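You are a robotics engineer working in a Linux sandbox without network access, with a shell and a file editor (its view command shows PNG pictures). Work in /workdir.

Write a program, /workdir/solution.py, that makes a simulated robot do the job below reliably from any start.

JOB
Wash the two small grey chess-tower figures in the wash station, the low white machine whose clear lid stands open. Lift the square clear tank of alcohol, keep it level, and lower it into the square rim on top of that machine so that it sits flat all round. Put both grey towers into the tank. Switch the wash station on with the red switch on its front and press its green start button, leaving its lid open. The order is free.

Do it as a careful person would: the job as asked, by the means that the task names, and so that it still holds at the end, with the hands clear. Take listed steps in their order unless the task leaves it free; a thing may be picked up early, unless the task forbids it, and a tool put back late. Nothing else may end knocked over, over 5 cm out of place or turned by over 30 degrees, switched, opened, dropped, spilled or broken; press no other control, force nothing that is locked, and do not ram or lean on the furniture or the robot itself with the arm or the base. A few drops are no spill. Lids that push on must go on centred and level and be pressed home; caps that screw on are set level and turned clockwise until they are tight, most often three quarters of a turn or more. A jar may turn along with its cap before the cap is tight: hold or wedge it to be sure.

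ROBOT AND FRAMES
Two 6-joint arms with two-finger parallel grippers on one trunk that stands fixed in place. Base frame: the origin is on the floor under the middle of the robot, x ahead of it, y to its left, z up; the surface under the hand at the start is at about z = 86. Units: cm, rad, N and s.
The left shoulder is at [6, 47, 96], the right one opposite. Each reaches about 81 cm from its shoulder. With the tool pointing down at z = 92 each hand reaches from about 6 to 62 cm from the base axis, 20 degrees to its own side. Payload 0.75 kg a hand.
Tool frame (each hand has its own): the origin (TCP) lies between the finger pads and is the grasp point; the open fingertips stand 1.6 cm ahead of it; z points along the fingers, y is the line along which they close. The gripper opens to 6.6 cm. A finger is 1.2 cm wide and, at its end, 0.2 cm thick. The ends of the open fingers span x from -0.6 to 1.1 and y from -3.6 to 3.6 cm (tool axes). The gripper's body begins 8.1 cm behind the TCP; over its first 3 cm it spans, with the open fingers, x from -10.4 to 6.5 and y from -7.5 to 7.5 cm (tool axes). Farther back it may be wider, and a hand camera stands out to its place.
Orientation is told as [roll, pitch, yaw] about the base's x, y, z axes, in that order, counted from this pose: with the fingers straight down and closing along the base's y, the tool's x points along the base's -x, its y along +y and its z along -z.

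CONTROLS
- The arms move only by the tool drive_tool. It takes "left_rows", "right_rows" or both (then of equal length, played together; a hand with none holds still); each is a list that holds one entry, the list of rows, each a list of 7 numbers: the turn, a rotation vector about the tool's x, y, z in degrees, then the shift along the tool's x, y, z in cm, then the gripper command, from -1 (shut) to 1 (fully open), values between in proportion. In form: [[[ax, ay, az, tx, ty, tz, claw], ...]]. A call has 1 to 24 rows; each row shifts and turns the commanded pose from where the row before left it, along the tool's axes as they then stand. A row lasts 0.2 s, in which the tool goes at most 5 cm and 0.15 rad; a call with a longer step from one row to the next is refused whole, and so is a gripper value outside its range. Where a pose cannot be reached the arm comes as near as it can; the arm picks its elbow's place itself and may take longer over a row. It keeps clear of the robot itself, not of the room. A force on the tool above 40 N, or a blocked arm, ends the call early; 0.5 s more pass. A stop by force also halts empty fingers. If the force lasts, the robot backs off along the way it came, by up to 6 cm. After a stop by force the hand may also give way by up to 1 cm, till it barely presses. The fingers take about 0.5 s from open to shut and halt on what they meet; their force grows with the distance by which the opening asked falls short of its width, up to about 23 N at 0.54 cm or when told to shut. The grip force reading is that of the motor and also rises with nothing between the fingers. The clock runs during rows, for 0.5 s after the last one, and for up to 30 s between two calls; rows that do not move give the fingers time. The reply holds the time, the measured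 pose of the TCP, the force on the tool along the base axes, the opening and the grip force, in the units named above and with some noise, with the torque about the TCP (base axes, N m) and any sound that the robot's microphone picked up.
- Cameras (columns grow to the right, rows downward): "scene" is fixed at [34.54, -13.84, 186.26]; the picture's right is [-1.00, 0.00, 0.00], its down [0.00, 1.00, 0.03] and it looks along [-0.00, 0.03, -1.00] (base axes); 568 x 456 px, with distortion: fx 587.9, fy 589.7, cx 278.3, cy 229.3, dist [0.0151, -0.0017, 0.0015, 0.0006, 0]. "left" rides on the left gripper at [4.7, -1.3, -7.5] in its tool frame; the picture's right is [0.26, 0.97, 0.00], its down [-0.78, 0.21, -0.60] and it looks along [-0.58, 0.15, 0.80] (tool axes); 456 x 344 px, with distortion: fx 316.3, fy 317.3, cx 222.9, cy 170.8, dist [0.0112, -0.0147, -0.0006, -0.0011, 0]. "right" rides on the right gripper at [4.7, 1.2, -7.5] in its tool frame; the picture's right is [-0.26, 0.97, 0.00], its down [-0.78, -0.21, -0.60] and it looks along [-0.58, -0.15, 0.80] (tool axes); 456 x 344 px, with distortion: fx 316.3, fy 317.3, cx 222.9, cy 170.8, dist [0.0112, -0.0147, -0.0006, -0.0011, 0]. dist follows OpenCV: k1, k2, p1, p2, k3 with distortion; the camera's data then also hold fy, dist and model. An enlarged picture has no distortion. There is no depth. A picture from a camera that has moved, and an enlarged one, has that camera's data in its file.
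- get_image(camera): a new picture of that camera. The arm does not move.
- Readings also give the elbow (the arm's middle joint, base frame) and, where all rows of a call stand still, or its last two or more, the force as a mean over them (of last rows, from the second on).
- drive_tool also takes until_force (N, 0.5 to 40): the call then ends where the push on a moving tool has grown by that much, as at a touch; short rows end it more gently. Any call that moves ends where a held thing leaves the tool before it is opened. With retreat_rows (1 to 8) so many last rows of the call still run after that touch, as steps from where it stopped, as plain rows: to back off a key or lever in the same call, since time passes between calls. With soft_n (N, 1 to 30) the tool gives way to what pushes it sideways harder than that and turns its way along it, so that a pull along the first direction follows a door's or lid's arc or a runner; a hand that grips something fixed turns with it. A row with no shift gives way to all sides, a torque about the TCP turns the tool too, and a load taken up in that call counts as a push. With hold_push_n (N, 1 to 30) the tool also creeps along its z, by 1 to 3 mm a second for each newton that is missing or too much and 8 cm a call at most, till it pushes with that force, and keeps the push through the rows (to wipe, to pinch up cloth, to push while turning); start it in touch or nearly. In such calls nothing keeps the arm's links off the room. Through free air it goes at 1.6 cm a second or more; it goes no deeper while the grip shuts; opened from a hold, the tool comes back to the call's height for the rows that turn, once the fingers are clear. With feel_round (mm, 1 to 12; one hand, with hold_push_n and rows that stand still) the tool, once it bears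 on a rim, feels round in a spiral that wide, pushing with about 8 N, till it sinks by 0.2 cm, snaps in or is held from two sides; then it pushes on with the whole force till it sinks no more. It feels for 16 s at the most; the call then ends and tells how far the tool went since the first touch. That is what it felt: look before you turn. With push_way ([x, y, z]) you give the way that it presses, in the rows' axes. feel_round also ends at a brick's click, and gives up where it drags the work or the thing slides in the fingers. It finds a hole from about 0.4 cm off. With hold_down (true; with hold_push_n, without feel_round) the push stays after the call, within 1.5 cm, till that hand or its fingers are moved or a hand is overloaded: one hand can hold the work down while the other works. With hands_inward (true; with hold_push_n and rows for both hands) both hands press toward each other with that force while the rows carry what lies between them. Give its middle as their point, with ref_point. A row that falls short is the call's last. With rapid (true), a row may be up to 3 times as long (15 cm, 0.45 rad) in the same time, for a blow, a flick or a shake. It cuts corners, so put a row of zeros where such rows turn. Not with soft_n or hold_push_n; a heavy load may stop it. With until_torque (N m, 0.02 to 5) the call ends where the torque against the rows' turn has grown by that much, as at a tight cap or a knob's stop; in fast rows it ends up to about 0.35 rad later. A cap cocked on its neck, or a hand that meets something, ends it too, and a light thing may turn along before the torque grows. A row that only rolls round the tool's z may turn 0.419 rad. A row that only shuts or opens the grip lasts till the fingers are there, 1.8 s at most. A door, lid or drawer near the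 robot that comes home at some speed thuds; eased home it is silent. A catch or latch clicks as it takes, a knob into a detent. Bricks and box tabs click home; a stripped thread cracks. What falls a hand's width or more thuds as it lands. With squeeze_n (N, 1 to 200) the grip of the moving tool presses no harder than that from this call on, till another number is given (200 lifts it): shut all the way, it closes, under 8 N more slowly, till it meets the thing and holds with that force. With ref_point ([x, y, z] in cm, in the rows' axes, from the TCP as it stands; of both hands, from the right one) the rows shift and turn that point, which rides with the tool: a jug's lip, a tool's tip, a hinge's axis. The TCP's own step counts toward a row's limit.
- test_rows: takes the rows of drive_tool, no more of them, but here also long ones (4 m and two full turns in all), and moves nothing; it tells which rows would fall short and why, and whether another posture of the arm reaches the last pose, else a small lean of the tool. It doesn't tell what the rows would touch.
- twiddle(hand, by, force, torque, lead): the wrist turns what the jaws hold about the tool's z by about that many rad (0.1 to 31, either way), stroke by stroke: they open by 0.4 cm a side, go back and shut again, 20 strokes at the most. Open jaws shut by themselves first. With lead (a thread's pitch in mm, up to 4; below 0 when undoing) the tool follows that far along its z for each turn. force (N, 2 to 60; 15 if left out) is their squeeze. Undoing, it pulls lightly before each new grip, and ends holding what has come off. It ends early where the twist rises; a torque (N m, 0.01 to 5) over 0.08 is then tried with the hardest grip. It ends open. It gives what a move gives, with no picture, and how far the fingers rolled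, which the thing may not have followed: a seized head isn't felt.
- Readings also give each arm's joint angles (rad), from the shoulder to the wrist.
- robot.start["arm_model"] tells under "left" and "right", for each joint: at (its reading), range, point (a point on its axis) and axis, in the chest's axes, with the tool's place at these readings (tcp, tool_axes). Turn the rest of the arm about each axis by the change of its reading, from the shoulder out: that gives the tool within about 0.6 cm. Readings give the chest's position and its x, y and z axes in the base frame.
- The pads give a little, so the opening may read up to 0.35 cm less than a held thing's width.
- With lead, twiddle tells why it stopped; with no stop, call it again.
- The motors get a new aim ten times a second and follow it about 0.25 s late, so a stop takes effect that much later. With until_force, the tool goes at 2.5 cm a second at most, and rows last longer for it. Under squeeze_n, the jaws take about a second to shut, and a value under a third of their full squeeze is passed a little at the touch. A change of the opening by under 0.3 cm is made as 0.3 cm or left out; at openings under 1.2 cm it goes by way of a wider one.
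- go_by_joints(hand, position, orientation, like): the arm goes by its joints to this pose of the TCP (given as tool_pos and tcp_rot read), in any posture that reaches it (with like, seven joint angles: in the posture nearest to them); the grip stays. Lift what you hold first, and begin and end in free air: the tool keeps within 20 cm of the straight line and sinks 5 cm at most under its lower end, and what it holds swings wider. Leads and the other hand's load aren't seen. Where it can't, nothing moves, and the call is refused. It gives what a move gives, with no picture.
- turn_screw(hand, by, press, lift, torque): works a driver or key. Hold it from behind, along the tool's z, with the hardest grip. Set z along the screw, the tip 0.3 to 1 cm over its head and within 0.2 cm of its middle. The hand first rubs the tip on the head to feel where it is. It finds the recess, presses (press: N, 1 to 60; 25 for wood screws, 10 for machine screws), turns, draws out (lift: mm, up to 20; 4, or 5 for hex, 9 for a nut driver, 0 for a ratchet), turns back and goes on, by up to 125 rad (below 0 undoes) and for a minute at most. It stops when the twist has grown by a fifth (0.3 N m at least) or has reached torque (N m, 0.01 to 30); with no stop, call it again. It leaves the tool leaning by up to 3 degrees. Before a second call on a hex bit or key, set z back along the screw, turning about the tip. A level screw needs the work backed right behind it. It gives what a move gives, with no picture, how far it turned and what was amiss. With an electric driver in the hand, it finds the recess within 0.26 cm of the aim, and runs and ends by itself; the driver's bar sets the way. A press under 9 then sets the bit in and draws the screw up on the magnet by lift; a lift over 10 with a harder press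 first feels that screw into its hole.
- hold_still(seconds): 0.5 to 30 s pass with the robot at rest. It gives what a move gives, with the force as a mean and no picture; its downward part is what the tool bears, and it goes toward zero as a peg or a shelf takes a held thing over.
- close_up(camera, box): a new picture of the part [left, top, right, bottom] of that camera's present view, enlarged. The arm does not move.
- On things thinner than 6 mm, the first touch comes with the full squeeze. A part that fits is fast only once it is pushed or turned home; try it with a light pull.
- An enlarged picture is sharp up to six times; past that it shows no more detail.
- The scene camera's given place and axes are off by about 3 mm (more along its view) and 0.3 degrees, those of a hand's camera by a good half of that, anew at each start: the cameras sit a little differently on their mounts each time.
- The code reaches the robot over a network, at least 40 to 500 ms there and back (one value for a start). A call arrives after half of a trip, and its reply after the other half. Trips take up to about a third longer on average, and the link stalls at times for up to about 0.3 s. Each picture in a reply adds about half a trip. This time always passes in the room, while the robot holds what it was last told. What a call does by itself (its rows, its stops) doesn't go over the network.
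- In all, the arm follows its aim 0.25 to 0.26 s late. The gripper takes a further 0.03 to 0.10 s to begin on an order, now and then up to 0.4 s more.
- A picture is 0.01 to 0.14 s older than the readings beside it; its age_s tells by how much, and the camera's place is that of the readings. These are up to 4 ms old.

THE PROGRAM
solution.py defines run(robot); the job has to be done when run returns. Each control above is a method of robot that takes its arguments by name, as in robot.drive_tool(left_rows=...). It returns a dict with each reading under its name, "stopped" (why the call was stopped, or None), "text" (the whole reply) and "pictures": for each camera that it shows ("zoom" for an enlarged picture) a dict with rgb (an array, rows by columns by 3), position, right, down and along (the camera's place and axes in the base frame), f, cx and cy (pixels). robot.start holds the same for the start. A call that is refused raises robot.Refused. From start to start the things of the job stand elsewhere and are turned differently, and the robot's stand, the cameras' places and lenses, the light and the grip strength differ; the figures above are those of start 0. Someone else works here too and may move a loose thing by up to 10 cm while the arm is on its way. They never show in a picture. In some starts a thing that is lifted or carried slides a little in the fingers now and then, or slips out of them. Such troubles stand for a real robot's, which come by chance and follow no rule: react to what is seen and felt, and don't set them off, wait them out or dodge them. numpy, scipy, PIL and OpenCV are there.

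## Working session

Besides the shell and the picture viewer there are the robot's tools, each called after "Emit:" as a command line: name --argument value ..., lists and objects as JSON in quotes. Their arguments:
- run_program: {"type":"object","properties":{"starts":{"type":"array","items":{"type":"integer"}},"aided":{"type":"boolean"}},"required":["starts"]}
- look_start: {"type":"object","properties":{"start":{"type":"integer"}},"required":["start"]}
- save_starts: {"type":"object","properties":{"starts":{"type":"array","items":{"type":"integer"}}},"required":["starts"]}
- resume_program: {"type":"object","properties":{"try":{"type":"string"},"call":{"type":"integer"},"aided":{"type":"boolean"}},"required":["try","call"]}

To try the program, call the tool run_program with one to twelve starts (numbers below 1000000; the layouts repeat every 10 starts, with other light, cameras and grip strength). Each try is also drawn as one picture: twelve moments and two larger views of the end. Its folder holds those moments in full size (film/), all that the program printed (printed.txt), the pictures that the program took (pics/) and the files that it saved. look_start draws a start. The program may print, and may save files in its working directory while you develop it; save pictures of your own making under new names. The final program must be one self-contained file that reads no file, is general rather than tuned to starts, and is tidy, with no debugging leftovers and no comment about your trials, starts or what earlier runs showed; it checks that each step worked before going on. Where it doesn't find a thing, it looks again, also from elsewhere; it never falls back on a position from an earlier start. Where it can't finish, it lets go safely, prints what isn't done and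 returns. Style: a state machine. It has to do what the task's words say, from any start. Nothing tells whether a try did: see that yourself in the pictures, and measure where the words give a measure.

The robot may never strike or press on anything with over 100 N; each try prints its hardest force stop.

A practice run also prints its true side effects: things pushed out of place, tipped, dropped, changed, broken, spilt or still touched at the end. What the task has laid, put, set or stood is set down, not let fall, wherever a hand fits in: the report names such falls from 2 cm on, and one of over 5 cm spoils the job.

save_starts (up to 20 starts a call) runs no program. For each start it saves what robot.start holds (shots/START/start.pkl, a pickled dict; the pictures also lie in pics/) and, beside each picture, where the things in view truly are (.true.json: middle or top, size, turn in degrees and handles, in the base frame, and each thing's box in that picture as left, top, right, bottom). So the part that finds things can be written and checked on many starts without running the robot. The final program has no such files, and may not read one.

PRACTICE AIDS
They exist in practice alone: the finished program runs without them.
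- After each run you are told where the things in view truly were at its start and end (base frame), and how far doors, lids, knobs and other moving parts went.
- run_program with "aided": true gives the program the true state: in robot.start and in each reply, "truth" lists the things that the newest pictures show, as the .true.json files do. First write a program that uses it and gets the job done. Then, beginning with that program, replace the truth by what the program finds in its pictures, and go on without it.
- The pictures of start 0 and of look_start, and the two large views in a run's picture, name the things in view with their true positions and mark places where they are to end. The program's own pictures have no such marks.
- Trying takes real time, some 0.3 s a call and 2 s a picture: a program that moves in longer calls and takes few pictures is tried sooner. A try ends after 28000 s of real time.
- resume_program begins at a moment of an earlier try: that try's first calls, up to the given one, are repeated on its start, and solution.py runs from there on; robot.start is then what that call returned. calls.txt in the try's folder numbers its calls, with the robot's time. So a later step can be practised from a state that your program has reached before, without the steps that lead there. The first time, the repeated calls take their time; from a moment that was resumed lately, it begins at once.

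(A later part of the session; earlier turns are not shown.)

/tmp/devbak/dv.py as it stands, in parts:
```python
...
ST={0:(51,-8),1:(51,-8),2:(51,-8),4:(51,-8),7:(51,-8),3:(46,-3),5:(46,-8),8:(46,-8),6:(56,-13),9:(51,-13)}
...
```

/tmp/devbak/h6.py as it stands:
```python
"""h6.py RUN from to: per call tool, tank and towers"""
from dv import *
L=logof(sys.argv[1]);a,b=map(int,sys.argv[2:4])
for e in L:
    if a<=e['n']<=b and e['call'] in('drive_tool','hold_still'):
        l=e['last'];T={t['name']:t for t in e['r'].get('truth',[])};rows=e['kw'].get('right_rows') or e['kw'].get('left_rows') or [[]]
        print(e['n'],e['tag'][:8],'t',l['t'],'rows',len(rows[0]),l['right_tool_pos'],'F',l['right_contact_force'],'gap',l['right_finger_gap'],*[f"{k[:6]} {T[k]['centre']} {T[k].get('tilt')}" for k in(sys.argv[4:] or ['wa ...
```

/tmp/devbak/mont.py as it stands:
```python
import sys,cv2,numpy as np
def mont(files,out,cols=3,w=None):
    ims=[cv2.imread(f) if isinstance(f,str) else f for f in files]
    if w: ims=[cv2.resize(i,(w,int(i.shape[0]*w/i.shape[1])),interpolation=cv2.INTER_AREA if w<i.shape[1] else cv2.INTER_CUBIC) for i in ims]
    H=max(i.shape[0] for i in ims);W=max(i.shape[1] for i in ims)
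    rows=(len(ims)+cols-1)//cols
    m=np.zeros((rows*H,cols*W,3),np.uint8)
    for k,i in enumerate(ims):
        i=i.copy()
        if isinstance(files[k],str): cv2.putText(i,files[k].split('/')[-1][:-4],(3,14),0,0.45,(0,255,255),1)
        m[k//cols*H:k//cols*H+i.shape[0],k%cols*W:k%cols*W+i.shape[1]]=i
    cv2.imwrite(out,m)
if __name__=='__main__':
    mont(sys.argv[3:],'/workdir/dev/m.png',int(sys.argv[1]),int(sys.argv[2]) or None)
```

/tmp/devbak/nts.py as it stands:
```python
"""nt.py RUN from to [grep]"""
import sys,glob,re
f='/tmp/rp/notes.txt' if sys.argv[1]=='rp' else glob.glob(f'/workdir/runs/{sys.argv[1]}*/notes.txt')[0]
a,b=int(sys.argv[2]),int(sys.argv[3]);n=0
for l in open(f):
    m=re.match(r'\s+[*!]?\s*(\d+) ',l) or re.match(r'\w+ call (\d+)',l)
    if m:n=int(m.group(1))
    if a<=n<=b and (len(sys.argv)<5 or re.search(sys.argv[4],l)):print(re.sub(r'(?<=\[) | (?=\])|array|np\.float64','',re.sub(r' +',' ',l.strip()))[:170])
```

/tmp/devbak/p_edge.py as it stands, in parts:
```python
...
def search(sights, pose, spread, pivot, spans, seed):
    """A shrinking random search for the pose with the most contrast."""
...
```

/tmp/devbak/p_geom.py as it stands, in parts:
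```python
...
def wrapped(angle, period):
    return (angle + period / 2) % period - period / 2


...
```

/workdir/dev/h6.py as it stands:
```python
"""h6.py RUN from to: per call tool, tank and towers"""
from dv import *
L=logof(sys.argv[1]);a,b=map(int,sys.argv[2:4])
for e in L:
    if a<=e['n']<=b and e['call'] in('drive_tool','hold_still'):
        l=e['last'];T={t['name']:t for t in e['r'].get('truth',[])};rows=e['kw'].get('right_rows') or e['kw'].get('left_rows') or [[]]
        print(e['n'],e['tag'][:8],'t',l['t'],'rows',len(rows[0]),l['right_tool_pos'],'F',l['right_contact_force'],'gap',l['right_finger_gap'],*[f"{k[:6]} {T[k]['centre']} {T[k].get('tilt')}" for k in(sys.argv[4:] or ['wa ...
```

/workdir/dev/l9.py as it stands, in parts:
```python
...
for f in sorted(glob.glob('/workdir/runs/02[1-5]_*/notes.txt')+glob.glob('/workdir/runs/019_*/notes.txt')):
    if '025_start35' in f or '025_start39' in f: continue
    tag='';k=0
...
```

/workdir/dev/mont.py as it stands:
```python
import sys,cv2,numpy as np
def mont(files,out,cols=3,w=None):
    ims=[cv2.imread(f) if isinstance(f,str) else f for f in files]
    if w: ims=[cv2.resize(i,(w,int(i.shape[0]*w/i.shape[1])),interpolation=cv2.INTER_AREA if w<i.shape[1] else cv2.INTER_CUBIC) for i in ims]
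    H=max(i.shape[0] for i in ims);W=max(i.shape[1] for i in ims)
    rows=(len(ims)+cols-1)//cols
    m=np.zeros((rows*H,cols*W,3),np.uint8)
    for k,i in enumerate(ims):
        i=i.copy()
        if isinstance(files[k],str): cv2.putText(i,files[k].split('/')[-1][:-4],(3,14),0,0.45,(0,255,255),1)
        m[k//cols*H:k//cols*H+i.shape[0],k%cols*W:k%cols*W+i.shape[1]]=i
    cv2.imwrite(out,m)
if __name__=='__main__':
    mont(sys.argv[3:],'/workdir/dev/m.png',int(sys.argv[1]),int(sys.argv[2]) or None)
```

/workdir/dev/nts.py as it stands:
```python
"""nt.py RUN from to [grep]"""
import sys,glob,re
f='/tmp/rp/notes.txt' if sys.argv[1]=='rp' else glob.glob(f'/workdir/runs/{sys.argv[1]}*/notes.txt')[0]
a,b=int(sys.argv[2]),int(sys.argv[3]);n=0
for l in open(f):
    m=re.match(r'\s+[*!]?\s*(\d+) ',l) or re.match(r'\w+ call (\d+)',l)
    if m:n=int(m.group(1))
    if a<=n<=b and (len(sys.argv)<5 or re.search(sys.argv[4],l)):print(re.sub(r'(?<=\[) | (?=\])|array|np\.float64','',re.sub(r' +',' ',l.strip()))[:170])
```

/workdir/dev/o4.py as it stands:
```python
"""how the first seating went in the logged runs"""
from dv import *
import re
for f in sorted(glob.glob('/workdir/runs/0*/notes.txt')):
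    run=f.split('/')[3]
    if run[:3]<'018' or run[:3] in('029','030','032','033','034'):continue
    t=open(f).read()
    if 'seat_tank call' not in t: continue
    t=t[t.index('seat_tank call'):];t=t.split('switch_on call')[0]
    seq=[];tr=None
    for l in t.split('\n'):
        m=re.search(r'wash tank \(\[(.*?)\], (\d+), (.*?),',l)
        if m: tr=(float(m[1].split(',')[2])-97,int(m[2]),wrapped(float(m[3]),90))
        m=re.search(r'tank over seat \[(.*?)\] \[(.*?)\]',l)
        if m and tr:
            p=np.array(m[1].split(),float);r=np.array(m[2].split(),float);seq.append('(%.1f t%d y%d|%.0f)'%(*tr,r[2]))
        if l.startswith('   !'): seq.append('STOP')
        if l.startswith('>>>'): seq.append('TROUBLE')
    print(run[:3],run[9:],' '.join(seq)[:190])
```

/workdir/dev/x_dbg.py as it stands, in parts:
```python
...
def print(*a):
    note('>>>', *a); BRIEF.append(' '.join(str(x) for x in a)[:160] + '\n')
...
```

Emit:
run_program --starts '[106,100,112,15,127,128,113,104]' --aided true

```text
start 106: the program ran to its end; ended at 400 s after 174 calls; force stops 3, the hardest at 40 N; side effects: none; picture: runs/036_start106/film.png
truly, at the start (base frame, cm): wash tank middle [52.0, -34.0, 91.0], turned 180.0 degrees; wash station tank seat top [56.0, -13.0, 92.0], turned -90.0 degrees; sticky tower figure middle [42.4, 5.2, 88.6], turned 39.0 degrees; washed tower figure middle [56.3, 3.9, 88.6], turned 32.0 degrees; wash station power switch middle [44.4, -4.6, 89.1], slid to 0.0 (shut 0.0, open 1.4); wash station start button middle [44.8, -20.9, 89.1], slid to -0.0 (shut 0.0, open 0.3); resin printer power switch middle [44.1, -47.1, 89.1], slid to 0.0 (shut 0.0, open 1.4); uv chamber lid middle [54.9, 25.0, 101.7], turned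 to -0.0 degrees (shut 0.0, open 92.0); resin printer lid middle [55.9, -55.5, 108.3], turned to -0.0 degrees (shut 0.0, open 92.0); wash station middle [56.0, -13.0, 89.6], turned -90.0 degrees; model car body middle [41.0, 70.0, 88.0], turned -90.0 degrees; uv chamber middle [55.0, 25.0, 96.0], turned -90.0 degrees; uv chamber start button middle [44.1, 16.6, 89.1], slid to -0.0 (shut 0.0, open 0.3); model car body middle [52.0, 70.0, 88.0], turned -90.0 degrees
truly, at the end (base frame, cm): wash tank middle [55.8, -13.2, 97.0], turned -90.0 degrees; sticky tower figure middle [55.7, -10.5, 97.2], turned 55.0 degrees; washed tower figure middle [55.5, -16.3, 97.2], turned -11.0 degrees; wash station power switch middle [44.4, -6.0, 89.1], slid to 1.4 (shut 0.0, open 1.4); wash station start button middle [44.8, -20.9, 89.1], slid to -0.0 (shut 0.0, open 0.3); resin printer power switch middle [44.1, -47.1, 89.1], slid to 0.0 (shut 0.0, open 1.4); uv chamber lid middle [54.9, 25.0, 101.7], turned to -0.0 degrees (shut 0.0, open 92.0); uv chamber start button middle [44.1, 16.6, 89.1], slid to -0.0 (shut 0.0, open 0.3); resin printer lid middle [55.9, -55.5, 108.3], turned to -0.0 degrees (shut 0.0, open 92.0); uv chamber middle [55.0, 25.0, 96.0], turned -90.0 degrees
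truly, parts that move: wash station power switch slides from 0 (shut) to 14 (open) mm: 0 at the start, 0 to 14 on the way, 14 at the end; wash station start button slides from 0 (shut) to 3 (open) mm: -0 at the start, -0 to 3 on the way, -0 at the end; resin printer power switch slides from 0 (shut) to 14 (open) mm: 0 at the start, 0 to 0 on the way, 0 at the end; uv chamber lid turns from 0 (shut) to 92 (open) degrees: -0 at the start, -0 to -0 on the way, -0 at the end; resin printer lid turns from 0 (shut) to 92 (open) degrees: -0 at the start, -0 to -0 on the way, -0 at the end; uv chamber start button slides from 0 (shut) to 3 (open) mm: -0 at the start, -0 to -0 on the way, -0 at the end; wash station lid turns from 0 (shut) to 92 (open) degrees: 92 at the start, 92 to 92 on the way, 92 at the end; resin printer print button slides from 0 (shut) to 3 (open) mm: -0 at the start, -0 to -0 on the way, -0 at the end
! 117 lift_tank stopped in row 3 (right hand): the force on the tool passed its limit at 40 N (the readings are from after the stop); the commanded pose is now the measur
! 119 carry_tank stopped in row 14 (right hand): the force on the tool passed its limit at 40 N (the readings are from after the stop); the commanded pose is now the meas
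! 131 seat_tank stopped in row 3 (right hand): the force on the tool passed its limit at 40 N (the readings are from after the stop); the commanded pose is now the measur
The job is done.
t 399.5 calls 174 pics 54 cpu 82

start 100: the program ran to its end; ended at 330 s after 180 calls; force stops 2, the hardest at 40 N; side effects: none; picture: runs/036_start100/film.png
truly, at the start (base frame, cm): wash tank middle [47.0, -29.0, 91.0], turned 180.0 degrees; wash station tank seat top [51.0, -8.0, 92.0], turned -90.0 degrees; sticky tower figure middle [32.7, 16.0, 88.6], turned 27.0 degrees; washed tower figure middle [37.3, 6.9, 88.6], turned -24.0 degrees; wash station power switch middle [39.4, 0.4, 89.1], slid to 0.0 (shut 0.0, open 1.4); wash station start button middle [39.8, -15.9, 89.1], slid to -0.0 (shut 0.0, open 0.3); uv chamber power switch middle [38.7, 38.9, 89.1], slid to 0.0 (shut 0.0, open 1.4); uv chamber lid middle [49.9, 30.0, 101.7], turned to -0.0 degrees (shut 0.0, open 92.0); resin printer power switch middle [39.1, -42.1, 89.1], slid to 0.0 (shut 0.0, open 1.4); wash station middle [51.0, -8.0, 89.6], turned -90.0 degrees; uv chamber middle [50.0, 30.0, 96.0], turned -90.0 degrees; resin printer lid middle [50.9, -50.5, 108.3], turned to -0.0 degrees (shut 0.0, open 92.0); uv chamber start button middle [39.1, 21.6, 89.1], slid to -0.0 (shut 0.0, open 0.3); model car body middle [36.0, 75.0, 88.0], turned -90.0 degrees; model car body middle [47.0, 75.0, 88.0], turned -90.0 degrees; wash station lid middle [68.8, -8.0, 102.9], turned to 92.0 degrees (shut 0.0, open 92.0)
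truly, at the end (base frame, cm): wash tank middle [50.9, -8.1, 97.0], turned -91.0 degrees; wash station tank seat top [51.0, -8.0, 92.0], turned -90.0 degrees; sticky tower figure middle [50.7, -10.9, 97.2], turned 42.0 degrees; washed tower figure middle [50.7, -6.2, 97.2], turned 49.0 degrees; wash station power switch middle [39.4, -1.0, 89.1], slid to 1.4 (shut 0.0, open 1.4); wash station start button middle [39.8, -15.9, 89.1], slid to -0.0 (shut 0.0, open 0.3); uv chamber power switch middle [38.7, 38.9, 89.1], slid to 0.0 (shut 0.0, open 1.4); resin printer power switch middle [39.1, -42.1, 89.1], slid to 0.0 (shut 0.0, open 1.4); uv chamber lid middle [49.9, 30.0, 101.7], turned to -0.0 degrees (shut 0.0, open 92.0); uv chamber start button middle [39.1, 21.6, 89.1], slid to -0.0 (shut 0.0, open 0.3); resin printer lid middle [50.9, -50.5, 108.3], turned to -0.0 degrees (shut 0.0, open 92.0); uv chamber middle [50.0, 30.0, 96.0], turned -90.0 degrees; resin printer middle [51.0, -55.0, 101.0], turned -90.0 degrees; resin printer print button middle [39.6, -67.4, 89.1], slid to -0.0 (shut 0.0, open 0.3)
truly, parts that move: wash station power switch slides from 0 (shut) to 14 (open) mm: 0 at the start, 0 to 14 on the way, 14 at the end; wash station start button slides from 0 (shut) to 3 (open) mm: -0 at the start, -0 to 3 on the way, -0 at the end; uv chamber power switch slides from 0 (shut) to 14 (open) mm: 0 at the start, 0 to 0 on the way, 0 at the end; uv chamber lid turns from 0 (shut) to 92 (open) degrees: -0 at the start, -0 to -0 on the way, -0 at the end; resin printer power switch slides from 0 (shut) to 14 (open) mm: 0 at the start, 0 to 0 on the way, 0 at the end; resin printer lid turns from 0 (shut) to 92 (open) degrees: -0 at the start, -0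 to -0 on the way, -0 at the end; uv chamber start button slides from 0 (shut) to 3 (open) mm: -0 at the start, -0 to -0 on the way, -0 at the end; wash station lid turns from 0 (shut) to 92 (open) degrees: 92 at the start, 92 to 92 on the way, 92 at the end
! 120 seat_tank stopped in row 22 (right hand): the force on the tool passed its limit at 40 N (the readings are from after the stop); the commanded pose is now the measu
release_tank: the tank sits on the rim's edge
! 138 regrip_tank stopped in row 17 (right hand): the force on the tool passed its limit at 40 N (the readings are from after the stop); the commanded pose is now the mea
The job is done.
t 330.3 calls 180 pics 53 cpu 75

start 112: the program ran to its end; ended at 273 s after 141 calls; force stops 0; side effects: none; picture: runs/036_start112/film.png
truly, at the start (base frame, cm): wash tank middle [47.0, -29.0, 91.0], turned 180.0 degrees; wash station tank seat top [51.0, -8.0, 92.0], turned -90.0 degrees; sticky tower figure middle [35.9, -6.7, 88.6], turned 8.0 degrees; washed tower figure middle [37.0, 14.6, 88.6], turned 70.0 degrees; wash station power switch middle [39.4, 0.4, 89.1], slid to 0.0 (shut 0.0, open 1.4); wash station start button middle [39.8, -15.9, 89.1], slid to -0.0 (shut 0.0, open 0.3); uv chamber power switch middle [38.7, 38.9, 89.1], slid to 0.0 (shut 0.0, open 1.4); uv chamber lid middle [49.9, 30.0, 101.7], turned to -0.0 degrees (shut 0.0, open 92.0); uv chamber middle [50.0, 30.0, 96.0], turned -90.0 degrees; resin printer lid middle [50.9, -50.5, 108.3], turned to -0.0 degrees (shut 0.0, open 92.0); uv chamber start button middle [39.1, 21.6, 89.1], slid to -0.0 (shut 0.0, open 0.3); wash station middle [51.0, -8.0, 89.6], turned -90.0 degrees; model car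 body middle [36.0, 75.0, 88.0], turned -90.0 degrees
truly, at the end (base frame, cm): wash tank middle [50.8, -8.0, 97.0], turned -90.0 degrees; sticky tower figure middle [51.5, -5.8, 97.2], turned 100.0 degrees; washed tower figure middle [50.9, -11.4, 97.2], turned 45.0 degrees; wash station power switch middle [39.4, -1.0, 89.1], slid to 1.4 (shut 0.0, open 1.4); wash station start button middle [39.8, -15.9, 89.1], slid to -0.0 (shut 0.0, open 0.3); uv chamber power switch middle [38.7, 38.9, 89.1], slid to 0.0 (shut 0.0, open 1.4); resin printer power switch middle [39.1, -42.1, 89.1], slid to 0.0 (shut 0.0, open 1.4); uv chamber lid middle [49.9, 30.0, 101.7], turned to -0.0 degrees (shut 0.0, open 92.0); uv chamber start button middle [39.1, 21.6, 89.1], slid to -0.0 (shut 0.0, open 0.3); resin printer lid middle [50.9, -50.5, 108.3], turned to -0.0 degrees (shut 0.0, open 92.0); uv chamber middle [50.0, 30.0, 96.0], turned -90.0 degrees; resin printer middle [51.0, -55.0, 101.0], turned -90.0 degrees; resin printer print button middle [39.6, -67.4, 89.1], slid to -0.0 (shut 0.0, open 0.3)
truly, parts that move: wash station power switch slides from 0 (shut) to 14 (open) mm: 0 at the start, 0 to 14 on the way, 14 at the end; wash station start button slides from 0 (shut) to 3 (open) mm: -0 at the start, -0 to 3 on the way, -0 at the end; uv chamber power switch slides from 0 (shut) to 14 (open) mm: 0 at the start, 0 to 0 on the way, 0 at the end; uv chamber lid turns from 0 (shut) to 92 (open) degrees: -0 at the start, -0 to -0 on the way, -0 at the end; resin printer lid turns from 0 (shut) to 92 (open) degrees: -0 at the start, -0 to -0 on the way, -0 at the end; uv chamber start button slides from 0 (shut) to 3 (open) mm: -0 at the start, -0 to -0 on the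 way, -0 at the end; resin printer print button slides from 0 (shut) to 3 (open) mm: -0 at the start, -0 to -0 on the way, -0 at the end; resin printer power switch slides from 0 (shut) to 14 (open) mm: 0 at the start, 0 to 0 on the way, 0 at the end
The job is done.
t 273.0 calls 141 pics 43 cpu 50

start 15: the program ran to its end; ended at 348 s after 176 calls; force stops 0; side effects: none; picture: runs/036_start15/film.png
truly, at the start (base frame, cm): wash tank middle [42.0, -29.0, 91.0], turned -180.0 degrees; wash station tank seat top [46.0, -8.0, 92.0], turned -90.0 degrees; sticky tower figure middle [32.1, 10.8, 88.6], turned 142.0 degrees; washed tower figure middle [50.3, 10.4, 88.6], turned -18.0 degrees; wash station power switch middle [34.4, 0.4, 89.1], slid to 0.0 (shut 0.0, open 1.4); wash station start button middle [34.8, -15.9, 89.1], slid to -0.0 (shut 0.0, open 0.3); uv chamber lid middle [44.8, 30.0, 101.7], turned to -0.0 degrees (shut 0.0, open 92.0); uv chamber power switch middle [33.6, 38.9, 89.1], slid to 0.0 (shut 0.0, open 1.4); wash station middle [46.0, -8.0, 89.6], turned -90.0 degrees; resin printer power switch middle [34.1, -42.1, 89.1], slid to 0.0 (shut 0.0, open 1.4); uv chamber middle [45.0, 30.0, 96.0], turned -90.0 degrees; resin printer lid middle [45.9, -50.5, 108.3], turned to -0.0 degrees (shut 0.0, open 92.0); uv chamber start button middle [34.1, 21.6, 89.1], slid to -0.0 (shut 0.0, open 0.3); wash station lid middle [63.8, -8.0, 102.9], turned to 92.0 degrees (shut 0.0, open 92.0); model car body middle [31.0, 75.0, 88.0], turned -90.0 degrees; model car body middle [42.0, 75.0, 88.0], turned -90.0 degrees
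truly, at the end (base frame, cm): wash tank middle [45.8, -8.2, 97.0], turned -90.0 degrees; sticky tower figure middle [46.1, -5.5, 97.2], turned 147.0 degrees; washed tower figure middle [45.7, -11.0, 97.2], turned -83.0 degrees; wash station power switch middle [34.4, -1.0, 89.1], slid to 1.4 (shut 0.0, open 1.4); wash station start button middle [34.8, -15.9, 89.1], slid to -0.0 (shut 0.0, open 0.3); uv chamber power switch middle [33.6, 38.9, 89.1], slid to 0.0 (shut 0.0, open 1.4); resin printer power switch middle [34.1, -42.1, 89.1], slid to 0.0 (shut 0.0, open 1.4); uv chamber lid middle [44.8, 30.0, 101.7], turned to -0.0 degrees (shut 0.0, open 92.0); resin printer lid middle [45.9, -50.5, 108.3], turned to -0.0 degrees (shut 0.0, open 92.0); uv chamber start button middle [34.1, 21.6, 89.1], slid to -0.0 (shut 0.0, open 0.3); uv chamber middle [45.0, 30.0, 96.0], turned -90.0 degrees; resin printer middle [46.0, -55.0, 101.0], turned -90.0 degrees
truly, parts that move: wash station power switch slides from 0 (shut) to 14 (open) mm: 0 at the start, 0 to 14 on the way, 14 at the end; wash station start button slides from 0 (shut) to 3 (open) mm: -0 at the start, -0 to 3 on the way, -0 at the end; uv chamber lid turns from 0 (shut) to 92 (open) degrees: -0 at the start, -0 to -0 on the way, -0 at the end; uv chamber power switch slides from 0 (shut) to 14 (open) mm: 0 at the start, 0 to 0 on the way, 0 at the end; resin printer power switch slides from 0 (shut) to 14 (open) mm: 0 at the start, 0 to 0 on the way, 0 at the end; resin printer lid turns from 0 (shut) to 92 (open) degrees: -0 at the start, -0 to -0 on the way, -0 at the end; uv chamber start button slides from 0 (shut) to 3 (open) mm: -0 at the start, -0 to -0 on the way, -0 at the end; wash station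 lid turns from 0 (shut) to 92 (open) degrees: 92 at the start, 92 to 92 on the way, 92 at the end
fetch_tower: the tower is not where it was
The job is done.
t 347.5 calls 176 pics 55 cpu 84

start 127: the program ran to its end; ended at 275 s after 138 calls; force stops 0; side effects: none; picture: runs/036_start127/film.png
truly, at the start (base frame, cm): wash tank middle [47.0, -29.0, 91.0], turned -180.0 degrees; wash station tank seat top [51.0, -8.0, 92.0], turned -90.0 degrees; sticky tower figure middle [32.0, -4.5, 88.6], turned -164.0 degrees; washed tower figure middle [36.0, 14.8, 88.6], turned 7.0 degrees; wash station power switch middle [39.4, 0.4, 89.1], slid to 0.0 (shut 0.0, open 1.4); wash station start button middle [39.8, -15.9, 89.1], slid to -0.0 (shut 0.0, open 0.3); uv chamber power switch middle [38.6, 38.9, 89.1], slid to 0.0 (shut 0.0, open 1.4); uv chamber lid middle [49.8, 30.0, 101.7], turned to -0.0 degrees (shut 0.0, open 92.0); resin printer power switch middle [39.1, -42.1, 89.1], slid to 0.0 (shut 0.0, open 1.4); uv chamber middle [50.0, 30.0, 96.0], turned -90.0 degrees; resin printer lid middle [50.9, -50.5, 108.3], turned to -0.0 degrees (shut 0.0, open 92.0); wash station middle [51.0, -8.0, 89.6], turned -90.0 degrees; uv chamber start button middle [39.1, 21.6, 89.1], slid to -0.0 (shut 0.0, open 0.3); model car body middle [36.0, 75.0, 88.0], turned -90.0 degrees; model car body middle [47.0, 75.0, 88.0], turned -90.0 degrees
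truly, at the end (base frame, cm): wash tank middle [50.8, -8.2, 97.0], turned -90.0 degrees; sticky tower figure middle [50.7, -6.7, 97.2], turned -144.0 degrees; washed tower figure middle [50.4, -12.3, 97.2], turned -20.0 degrees; wash station power switch middle [39.4, -1.0, 89.1], slid to 1.4 (shut 0.0, open 1.4); wash station start button middle [39.8, -15.9, 89.1], slid to -0.0 (shut 0.0, open 0.3); resin printer power switch middle [39.1, -42.1, 89.1], slid to 0.0 (shut 0.0, open 1.4); uv chamber lid middle [49.8, 30.0, 101.7], turned to -0.0 degrees (shut 0.0, open 92.0); uv chamber start button middle [39.1, 21.6, 89.1], slid to -0.0 (shut 0.0, open 0.3); resin printer lid middle [50.9, -50.5, 108.3], turned to -0.0 degrees (shut 0.0, open 92.0); uv chamber middle [50.0, 30.0, 96.0], turned -90.0 degrees; resin printer middle [51.0, -55.0, 101.0], turned -90.0 degrees; resin printer print button middle [39.6, -67.4, 89.1], slid to -0.0 (shut 0.0, open 0.3)
truly, parts that move: wash station power switch slides from 0 (shut) to 14 (open) mm: 0 at the start, 0 to 14 on the way, 14 at the end; wash station start button slides from 0 (shut) to 3 (open) mm: -0 at the start, -0 to 3 on the way, -0 at the end; uv chamber power switch slides from 0 (shut) to 14 (open) mm: 0 at the start, 0 to 0 on the way, 0 at the end; uv chamber lid turns from 0 (shut) to 92 (open) degrees: -0 at the start, -0 to -0 on the way, -0 at the end; resin printer power switch slides from 0 (shut) to 14 (open) mm: 0 at the start, 0 to 0 on the way, 0 at the end; resin printer lid turns from 0 (shut) to 92 (open) degrees: -0 at the start, -0 to -0 on the way, -0 at the end; uv chamber start button slides from 0 (shut) to 3 (open) mm: -0 at the start, -0 to -0 on the way, -0 at the end; resin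 printer print button slides from 0 (shut) to 3 (open) mm: -0 at the start, -0 to -0 on the way, -0 at the end
The job is done.
t 274.6 calls 138 pics 43 cpu 59

start 128: the program ran to its end; ended at 288 s after 142 calls; force stops 1, the hardest at 40 N; side effects: none; picture: runs/036_start128/film.png
truly, at the start (base frame, cm): wash tank middle [42.0, -29.0, 91.0], turned -180.0 degrees; wash station tank seat top [46.0, -8.0, 92.0], turned -90.0 degrees; sticky tower figure middle [28.2, 15.0, 88.6], turned 74.0 degrees; washed tower figure middle [56.3, 11.5, 88.6], turned 119.0 degrees; wash station power switch middle [34.4, 0.4, 89.1], slid to 0.0 (shut 0.0, open 1.4); wash station start button middle [34.8, -15.9, 89.1], slid to -0.0 (shut 0.0, open 0.3); uv chamber start button middle [34.1, 21.6, 89.1], slid to -0.0 (shut 0.0, open 0.3); wash station middle [46.0, -8.0, 89.6], turned -90.0 degrees; uv chamber lid middle [44.8, 30.0, 101.7], turned to -0.0 degrees (shut 0.0, open 92.0); resin printer power switch middle [34.1, -42.1, 89.1], slid to 0.0 (shut 0.0, open 1.4); wash station lid middle [63.8, -8.0, 102.9], turned to 92.0 degrees (shut 0.0, open 92.0); resin printer lid middle [45.9, -50.5, 108.3], turned to -0.0 degrees (shut 0.0, open 92.0); uv chamber middle [45.0, 30.0, 96.0], turned -90.0 degrees; uv chamber power switch middle [33.6, 38.9, 89.1], slid to 0.0 (shut 0.0, open 1.4)
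truly, at the end (base frame, cm): wash tank middle [45.8, -8.2, 97.0], turned -90.0 degrees; sticky tower figure middle [46.0, -6.3, 97.2], turned 137.0 degrees; washed tower figure middle [45.8, -11.7, 97.2], turned 116.0 degrees; wash station power switch middle [34.4, -1.0, 89.1], slid to 1.4 (shut 0.0, open 1.4); wash station start button middle [34.8, -15.9, 89.1], slid to -0.0 (shut 0.0, open 0.3); uv chamber power switch middle [33.6, 38.9, 89.1], slid to 0.0 (shut 0.0, open 1.4); resin printer power switch middle [34.1, -42.1, 89.1], slid to 0.0 (shut 0.0, open 1.4); uv chamber lid middle [44.8, 30.0, 101.7], turned to -0.0 degrees (shut 0.0, open 92.0); resin printer lid middle [45.9, -50.5, 108.3], turned to -0.0 degrees (shut 0.0, open 92.0); uv chamber start button middle [34.1, 21.6, 89.1], slid to -0.0 (shut 0.0, open 0.3); uv chamber middle [45.0, 30.0, 96.0], turned -90.0 degrees; resin printer middle [46.0, -55.0, 101.0], turned -90.0 degrees; wash station middle [46.0, -8.0, 89.6], turned -90.0 degrees
truly, parts that move: wash station power switch slides from 0 (shut) to 14 (open) mm: 0 at the start, 0 to 14 on the way, 14 at the end; wash station start button slides from 0 (shut) to 3 (open) mm: -0 at the start, -0 to 3 on the way, -0 at the end; uv chamber start button slides from 0 (shut) to 3 (open) mm: -0 at the start, -0 to -0 on the way, -0 at the end; uv chamber lid turns from 0 (shut) to 92 (open) degrees: -0 at the start, -0 to -0 on the way, -0 at the end; resin printer power switch slides from 0 (shut) to 14 (open) mm: 0 at the start, 0 to 0 on the way, 0 at the end; wash station lid turns from 0 (shut) to 92 (open) degrees: 92 at the start, 92 to 92 on the way, 92 at the end; resin printer lid turns from 0 (shut) to 92 (open) degrees: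 -0 at the start, -0 to -0 on the way, -0 at the end; uv chamber power switch slides from 0 (shut) to 14 (open) mm: 0 at the start, 0 to 0 on the way, 0 at the end
fetch_tower: the tower is not where it was
! 99 seat_tank stopped in row 10 (right hand): the force on the tool passed its limit at 40 N (the readings are from after the stop); the commanded pose is now the measur
The job is done.
t 287.6 calls 142 pics 49 cpu 64

start 113: the program ran to its end; ended at 281 s after 150 calls; force stops 0; side effects: none; picture: runs/036_start113/film.png
truly, at the start (base frame, cm): wash tank middle [42.0, -24.0, 91.0], turned 180.0 degrees; wash station tank seat top [46.0, -3.0, 92.0], turned -90.0 degrees; sticky tower figure middle [30.2, 4.6, 88.6], turned -42.0 degrees; washed tower figure middle [41.9, 11.9, 88.6], turned 66.0 degrees; wash station power switch middle [34.4, 5.4, 89.1], slid to 0.0 (shut 0.0, open 1.4); wash station start button middle [34.8, -10.9, 89.1], slid to -0.0 (shut 0.0, open 0.3); uv chamber start button middle [34.1, 26.6, 89.1], slid to -0.0 (shut 0.0, open 0.3); resin printer power switch middle [34.1, -37.1, 89.1], slid to 0.0 (shut 0.0, open 1.4); wash station middle [46.0, -3.0, 89.6], turned -90.0 degrees; resin printer lid middle [45.9, -45.5, 108.3], turned to -0.0 degrees (shut 0.0, open 92.0); uv chamber lid middle [44.9, 35.0, 101.7], turned to -0.0 degrees (shut 0.0, open 92.0); wash station lid middle [63.8, -3.0, 102.9], turned to 92.0 degrees (shut 0.0, open 92.0); uv chamber middle [45.0, 35.0, 96.0], turned -90.0 degrees; resin printer middle [46.0, -50.0, 101.0], turned -90.0 degrees
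truly, at the end (base frame, cm): wash tank middle [45.9, -3.2, 97.0], turned -89.0 degrees; wash station tank seat top [46.0, -3.0, 92.0], turned -90.0 degrees; sticky tower figure middle [46.0, -1.0, 97.2], turned -63.0 degrees; washed tower figure middle [46.0, -6.1, 97.2], turned 109.0 degrees; wash station power switch middle [34.4, 3.9, 89.1], slid to 1.4 (shut 0.0, open 1.4); wash station start button middle [34.9, -11.0, 89.1], slid to -0.0 (shut 0.0, open 0.3); resin printer power switch middle [34.1, -37.1, 89.1], slid to 0.0 (shut 0.0, open 1.4); uv chamber lid middle [44.9, 35.0, 101.7], turned to -0.0 degrees (shut 0.0, open 92.0); uv chamber power switch middle [33.7, 43.9, 89.1], slid to 0.0 (shut 0.0, open 1.4); resin printer lid middle [45.9, -45.5, 108.3], turned to -0.0 degrees (shut 0.0, open 92.0); uv chamber start button middle [34.1, 26.6, 89.1], slid to -0.0 (shut 0.0, open 0.3); uv chamber middle [45.0, 35.0, 96.0], turned -90.0 degrees; resin printer middle [46.0, -50.0, 101.0], turned -90.0 degrees
truly, parts that move: wash station power switch slides from 0 (shut) to 14 (open) mm: 0 at the start, 0 to 14 on the way, 14 at the end; wash station start button slides from 0 (shut) to 3 (open) mm: -0 at the start, -0 to 3 on the way, -0 at the end; uv chamber start button slides from 0 (shut) to 3 (open) mm: -0 at the start, -0 to -0 on the way, -0 at the end; resin printer power switch slides from 0 (shut) to 14 (open) mm: 0 at the start, 0 to 0 on the way, 0 at the end; resin printer lid turns from 0 (shut) to 92 (open) degrees: -0 at the start, -0 to -0 on the way, -0 at the end; uv chamber lid turns from 0 (shut) to 92 (open) degrees: -0 at the start, -0 to -0 on the way, -0 at the end; wash station lid turns from 0 (shut) to 92 (open) degrees: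 92 at the start, 92 to 92 on the way, 92 at the end; uv chamber power switch slides from 0 (shut) to 14 (open) mm: 0 at the start, 0 to 0 on the way, 0 at the end
The job is done.
t 281.4 calls 150 pics 49 cpu 66

start 104: the program ran to its end; ended at 271 s after 141 calls; force stops 0; side effects: none; picture: runs/036_start104/film.png
truly, at the start (base frame, cm): wash tank middle [47.0, -29.0, 91.0], turned 180.0 degrees; wash station tank seat top [51.0, -8.0, 92.0], turned -90.0 degrees; sticky tower figure middle [31.9, -3.3, 88.6], turned -113.0 degrees; washed tower figure middle [51.8, 8.5, 88.6], turned 52.0 degrees; wash station power switch middle [39.4, 0.4, 89.1], slid to 0.0 (shut 0.0, open 1.4); wash station start button middle [39.8, -15.9, 89.1], slid to -0.0 (shut 0.0, open 0.3); uv chamber power switch middle [38.7, 38.9, 89.1], slid to 0.0 (shut 0.0, open 1.4); uv chamber lid middle [49.9, 30.0, 101.7], turned to -0.0 degrees (shut 0.0, open 92.0); wash station middle [51.0, -8.0, 89.6], turned -90.0 degrees; resin printer power switch middle [39.1, -42.1, 89.1], slid to 0.0 (shut 0.0, open 1.4); uv chamber middle [50.0, 30.0, 96.0], turned -90.0 degrees; resin printer lid middle [50.9, -50.5, 108.3], turned to -0.0 degrees (shut 0.0, open 92.0); model car body middle [36.0, 75.0, 88.0], turned -90.0 degrees; wash station lid middle [68.8, -8.0, 102.9], turned to 92.0 degrees (shut 0.0, open 92.0); model car body middle [47.0, 75.0, 88.0], turned -90.0 degrees
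truly, at the end (base frame, cm): wash tank middle [50.8, -8.2, 97.0], turned -90.0 degrees; sticky tower figure middle [50.5, -6.4, 97.2], turned -79.0 degrees; washed tower figure middle [50.8, -11.7, 97.2], turned -102.0 degrees; wash station power switch middle [39.4, -1.0, 89.1], slid to 1.4 (shut 0.0, open 1.4); wash station start button middle [39.8, -15.9, 89.1], slid to -0.0 (shut 0.0, open 0.3); resin printer power switch middle [39.1, -42.1, 89.1], slid to 0.0 (shut 0.0, open 1.4); uv chamber lid middle [49.9, 30.0, 101.7], turned to -0.0 degrees (shut 0.0, open 92.0); resin printer lid middle [50.9, -50.5, 108.3], turned to -0.0 degrees (shut 0.0, open 92.0); uv chamber middle [50.0, 30.0, 96.0], turned -90.0 degrees; resin printer middle [51.0, -55.0, 101.0], turned -90.0 degrees; resin printer print button middle [39.6, -67.4, 89.1], slid to -0.0 (shut 0.0, open 0.3)
truly, parts that move: wash station power switch slides from 0 (shut) to 14 (open) mm: 0 at the start, 0 to 14 on the way, 14 at the end; wash station start button slides from 0 (shut) to 3 (open) mm: -0 at the start, -0 to 3 on the way, -0 at the end; uv chamber power switch slides from 0 (shut) to 14 (open) mm: 0 at the start, 0 to 0 on the way, 0 at the end; uv chamber lid turns from 0 (shut) to 92 (open) degrees: -0 at the start, -0 to -0 on the way, -0 at the end; resin printer power switch slides from 0 (shut) to 14 (open) mm: 0 at the start, 0 to 0 on the way, 0 at the end; resin printer lid turns from 0 (shut) to 92 (open) degrees: -0 at the start, -0 to -0 on the way, -0 at the end; wash station lid turns from 0 (shut) to 92 (open) degrees: 92 at the start, 92 to 92 on the way, 92 at the end; resin printer print button slides from 0 (shut) to 3 (open) mm: -0 at the start, -0 to -0 on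 the way, -0 at the end
The job is done.
t 271.4 calls 141 pics 43 cpu 59
```

```bash
cd /workdir/dev; python h6.py 036_start106 110 136; python nts.py 036_start106 108 122 'reach|grip|push' | cut -c1-150; echo; python h6.py 036_start100 110 122;  echo; python h6.py 036_start128 92 103; python o4.py | tail -8
```

```text
110 grip_tan t 274.1 rows 1 [51.99, -27.85, 92.31] F [-1.4, -0.2, -10.3] gap 2.77 wash t [52.0, -34.0, 91.0] 0
111 grip_tan t 275.8 rows 3 [52.06, -27.94, 92.45] F [8.2, 4.2, -1.5] gap 0.3 wash t [52.0, -33.9, 91.0] 0
113 lift_tan t 279.6 rows 10 [51.81, -27.71, 95.72] F [-19.2, -11.7, -14.7] gap 0.37 wash t [51.7, -33.9, 94.5] 0
114 lift_tan t 282.5 rows 9 [52.0, -27.85, 97.54] F [1.7, 0.0, -22.9] gap 0.37 wash t [51.9, -34.1, 96.5] 2
115 lift_tan t 285.7 rows 11 [52.41, -27.65, 101.57] F [2.5, 0.7, -21.4] gap 0.37 wash t [52.4, -33.9, 100.5] 2
116 lift_tan t 288.3 rows 8 [52.17, -27.57, 103.55] F [11.6, 6.4, -22.8] gap 0.37 wash t [52.1, -33.9, 102.4] 1
117 lift_tan t 289.9 rows 3 [52.15, -27.25, 103.27] F [-5.7, -4.6, -9.1] gap 0.37 wash t [52.0, -33.6, 102.0] 1
118 lift_tan t 291.4 rows 0 [52.12, -27.27, 103.17] F [-6.7, -4.4, -9.4] gap 0.37 wash t [52.0, -33.5, 101.9] 1
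119 carry_ta t 295.2 rows 24 [50.24, -21.31, 99.93] F [-2.7, -1.5, -4.5] gap 0.41 wash t [53.1, -27.0, 98.4] 2
120 carry_ta t 296.7 rows 0 [50.24, -21.3, 99.92] F [-3.2, -0.2, -4.0] gap 0.41 wash t [53.1, -27.0, 98.4] 2
121 carry_ta t 302.7 rows 24 [48.81, -16.53, 100.19] F [-21.4, -14.6, -10.4] gap 0.37 wash t [54.7, -19.0, 98.4] 2
122 carry_ta t 306.1 rows 12 [49.15, -14.28, 100.58] F [-24.8, -13.4, -13.3] gap 0.37 wash t [55.6, -14.5, 98.6] 3
125 seat_tan t 311.6 rows 7 [50.03, -12.11, 100.77] F [-20.2, -13.8, -15.6] gap 0.37 wash t [56.5, -12.3, 98.9] 4
126 seat_tan t 313.0 rows 2 [50.01, -11.99, 101.03] F [-2.6, -3.5, -15.1] gap 0.37 wash t [56.5, -12.2, 99.1] 4
127 seat_tan t 314.5 rows 2 [50.19, -12.23, 100.91] F [18.4, 12.0, -7.8] gap 0.37 wash t [56.6, -12.5, 99.1] 4
130 seat_tan t 318.3 rows 2 [49.93, -12.09, 100.81] F [30.7, 18.7, -5.7] gap 0.37 wash t [56.4, -12.3, 99.0] 4
131 seat_tan t 319.9 rows 3 [49.85, -12.24, 100.26] F [-2.0, -1.0, -6.4] gap 0.37 wash t [56.3, -12.5, 98.3] 3
132 seat_tan t 321.4 rows 0 [49.82, -12.24, 100.14] F [-3.7, -1.6, -6.3] gap 0.37 wash t [56.3, -12.5, 98.2] 3
133 seat_tan t 323.3 rows 4 [49.66, -12.09, 99.88] F [14.5, 9.8, 7.8] gap 0.41 wash t [56.0, -12.4, 98.0] 5
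134 seat_tan t 326.3 rows 10 [49.02, -12.66, 99.74] F [24.4, 19.4, 4.2] gap 0.37 wash t [55.5, -12.6, 98.1] 7
135 seat_tan t 329.6 rows 11 [49.46, -13.35, 99.48] F [-13.1, -6.9, -7.3] gap 0.3 wash t [55.8, -13.4, 97.3] 3
110 r reach True at [52.24 -28.2 92.36] miss [0.12 0.09 0.14] lag [-0.4 -0. -1.1] F [-1.4, -0.2, -10.3] gap 2.77 slack 15 clear 0.1
113 r reach True at [52.19 -28.16 95.93] miss [0.13 -0.12 0.57] lag [-0.5 0.1 -1.6] F [-19.2, -11.7, -14.7] gap 0.37 slack 13 clear 3.2
114 r reach False at [52.38 -28.34 97.77] miss [-0.07 0.06 1.47] lag [-0.5 0.1 -3.1] F [1.7, 0.0, -22.9] gap 0.37 slack 12 clear 4.0
115 r reach True at [52.78 -28.2 101.8] miss [-0.46 -0.09 0.16] lag [0. 0.2 -3.3] F [2.5, 0.7, -21.4] gap 0.37 slack 10 clear 4.2
118 r reach False at [52.48 -27.86 103.37] miss [-0.16 -0.43 1.33] lag [-0. -0. -0.1] F [-6.7, -4.4, -9.4] gap 0.37 slack 9 clear 4.7

112 seat_tan t 224.8 rows 8 [45.07, -7.57, 101.73] F [-1.5, -3.2, -5.3] gap 0.39 wash t [51.5, -7.3, 99.6] 5
115 seat_tan t 228.6 rows 10 [45.12, -7.46, 100.33] F [5.1, 2.1, 2.7] gap 0.39 wash t [51.5, -7.3, 98.2] 5
116 seat_tan t 231.3 rows 10 [44.47, -8.32, 100.14] F [21.5, 17.5, -3.3] gap 0.39 wash t [50.8, -8.1, 98.1] 7
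117 seat_tan t 234.7 rows 14 [44.75, -8.62, 100.23] F [-12.9, -12.5, 3.2] gap 0.29 wash t [51.0, -8.4, 97.6] 5
120 seat_tan t 240.7 rows 22 [44.55, -8.51, 100.15] F [-7.8, -4.3, -6.2] gap 0.39 wash t [50.9, -8.3, 97.8] 6
121 seat_tan t 241.8 rows 0 [44.54, -8.52, 100.16] F [-7.5, -3.1, -5.6] gap 0.39 wash t [50.9, -8.3, 97.8] 6
122 seat_tan t 243.6 rows 6 [44.74, -8.5, 100.24] F [-10.6, -7.0, -4.7] gap 0.29 wash t [51.0, -8.2, 97.6] 5

93 seat_tan t 215.5 rows 8 [39.97, -8.13, 100.61] F [-16.1, -15.4, -15.4] gap 0.4 wash t [46.5, -7.7, 99.2] 3
96 seat_tan t 218.1 rows 2 [39.95, -7.63, 100.44] F [18.3, 16.8, -6.6] gap 0.4 wash t [46.5, -7.1, 99.1] 5
97 seat_tan t 219.3 rows 3 [39.8, -7.75, 99.95] F [23.7, 21.7, -11.2] gap 0.4 wash t [46.3, -7.4, 98.6] 4
98 seat_tan t 221.0 rows 5 [39.67, -7.86, 99.46] F [21.7, 23.5, -8.1] gap 0.4 wash t [46.2, -7.5, 98.2] 5
99 seat_tan t 224.0 rows 10 [38.93, -8.9, 99.03] F [1.8, 1.0, -1.3] gap 0.4 wash t [45.5, -8.4, 97.8] 5
100 seat_tan t 225.2 rows 0 [38.93, -8.9, 99.02] F [1.1, 0.6, 0.2] gap 0.4 wash t [45.5, -8.4, 97.8] 5
101 seat_tan t 228.1 rows 11 [39.41, -8.7, 98.87] F [-6.5, -3.8, -4.6] gap 0.28 wash t [45.8, -8.3, 97.1] 1
036 100 (4.6 t3 y-1|2) (2.6 t5 y-2|1) (0.6 t5 y-2|-2) STOP (0.6 t5 y-2|-1) TROUBLE (0.6 t5 y-2|-1) STOP (0.0 t0 y-1|-0)
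036 104 (4.9 t4 y-1|1) (2.3 t4 y-2|0) (0.0 t0 y0|1) (0.0 t0 y0|1)
036 106 (1.6 t3 y-2|1) (2.1 t4 y-3|-1) STOP (0.3 t3 y0|-1) (0.0 t0 y0|1)
036 112 (5.2 t5 y-2|-1) (2.7 t5 y-1|0) (0.0 t0 y0|-0) (0.0 t0 y0|0)
036 113 (4.7 t5 y-1|-1) (2.4 t4 y0|-0) (0.0 t0 y1|1) (0.0 t0 y1|1)
036 127 (3.8 t5 y0|1) (2.4 t4 y-2|0) (0.0 t0 y0|0) (0.0 t0 y0|-0)
036 128 (4.5 t4 y0|-0) (2.2 t3 y0|1) STOP (0.1 t1 y0|0) (0.0 t0 y0|-0)
036 15 (4.8 t5 y-1|-0) (2.6 t3 y0|2) (0.0 t0 y0|0) (0.0 t0 y0|0)
```

```bash
cd /workdir/dev; cat > o5.py <<'E'
"""yaw and place errors of the sightings over the rim"""
from dv import *
import re
R=[]
for f in sorted(glob.glob('/workdir/runs/0*/notes.txt')):
    run=f.split('/')[3]
    if run[:3]<'018' or run[:3] in('029','030','032','033','034','020','021','022') or run=='025_start39':continue
    t=open(f).read()
    if 'seat_tank call' not in t: continue
    t=t[t.index('seat_tank call'):];t=t.split('switch_on call')[0];k=0;st=np.r_[ST[int(run[9:])%10],92]
    for l in t.split('\n'):
        m=re.search(r'wash tank \(\[(.*?)\], (\d+), (.*?),',l)
        if m: c=np.array(m[1].split(','),float)-st;yaw=wrapped(float(m[3]),90)
        m=re.search(r'tank over seat \[(.*?)\] \[(.*?)\] middle \[(.*?)\]',l)
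        if m:
            p,r,mid=[np.array(m[i].split(),float) for i in(1,2,3)];R.append((int(run[:3]),k if k<2 else 2+(c[2]>5.1),*(mid-c),r[2]-yaw,yaw));k+=1
R=np.array(R)
for k in range(4):
    for a,b in((0,30),(30,99)):
        A=R[(R[:,1]==k)&(R[:,0]>a)&(R[:,0]<=b)];print(k,a,len(A),'mean',A[:,2:].mean(0),'sd',A[:,2:].std(0))
E
python o5.py; cat n5.py | head -40
```

```text
0 0 27 mean [ 0.02 -0.03  0.1   0.36 -0.33] sd [0.09 0.11 0.17 0.59 0.77]
0 30 18 mean [ 0.05 -0.06  0.1   1.08 -0.61] sd [0.25 0.19 0.18 1.21 0.89]
1 0 27 mean [ 0.08 -0.11  0.04  0.87 -0.37] sd [0.07 0.08 0.11 0.69 0.67]
1 30 18 mean [ 0.06 -0.09 -0.01  1.36 -1.  ] sd [0.1  0.09 0.24 1.26 1.05]
2 0 44 mean [-0.04  0.04  0.05  0.38  0.05] sd [0.06 0.04 0.07 0.43 0.21]
2 30 30 mean [-0.04  0.04  0.04  0.33  0.  ] sd [0.06 0.05 0.05 0.3  0.37]
3 0 15 mean [-0.05  0.03  0.03  0.54  0.  ] sd [0.07 0.08 0.07 0.59 0.63]
3 30 10 mean [-0.03  0.02  0.04  0.55 -1.2 ] sd [0.04 0.04 0.05 0.56 1.25]
from n3 import *
def full(v,gs,spread):
    best=max((fit_tank_over_rim(v,g,spread) for g in gs),key=lambda f:f.hit.sum())
    if best.share<.68: best=max(best,fit_tank_over_rim(v,gs[0],spread,()),key=lambda f:f.hit.sum())
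    if best.share<.75:
        fits=[fit_tank_over_rim(v,gs[-1].shifted(by),1.5*spread) for by in grid((-2.2,0,2.2),(-2.2,0,2.2),(0,))]
        best=max([best]+fits,key=lambda f:f.hit.sum()+10*(f is best))
    return best
if __name__=='__main__':
    report(full,0)
```

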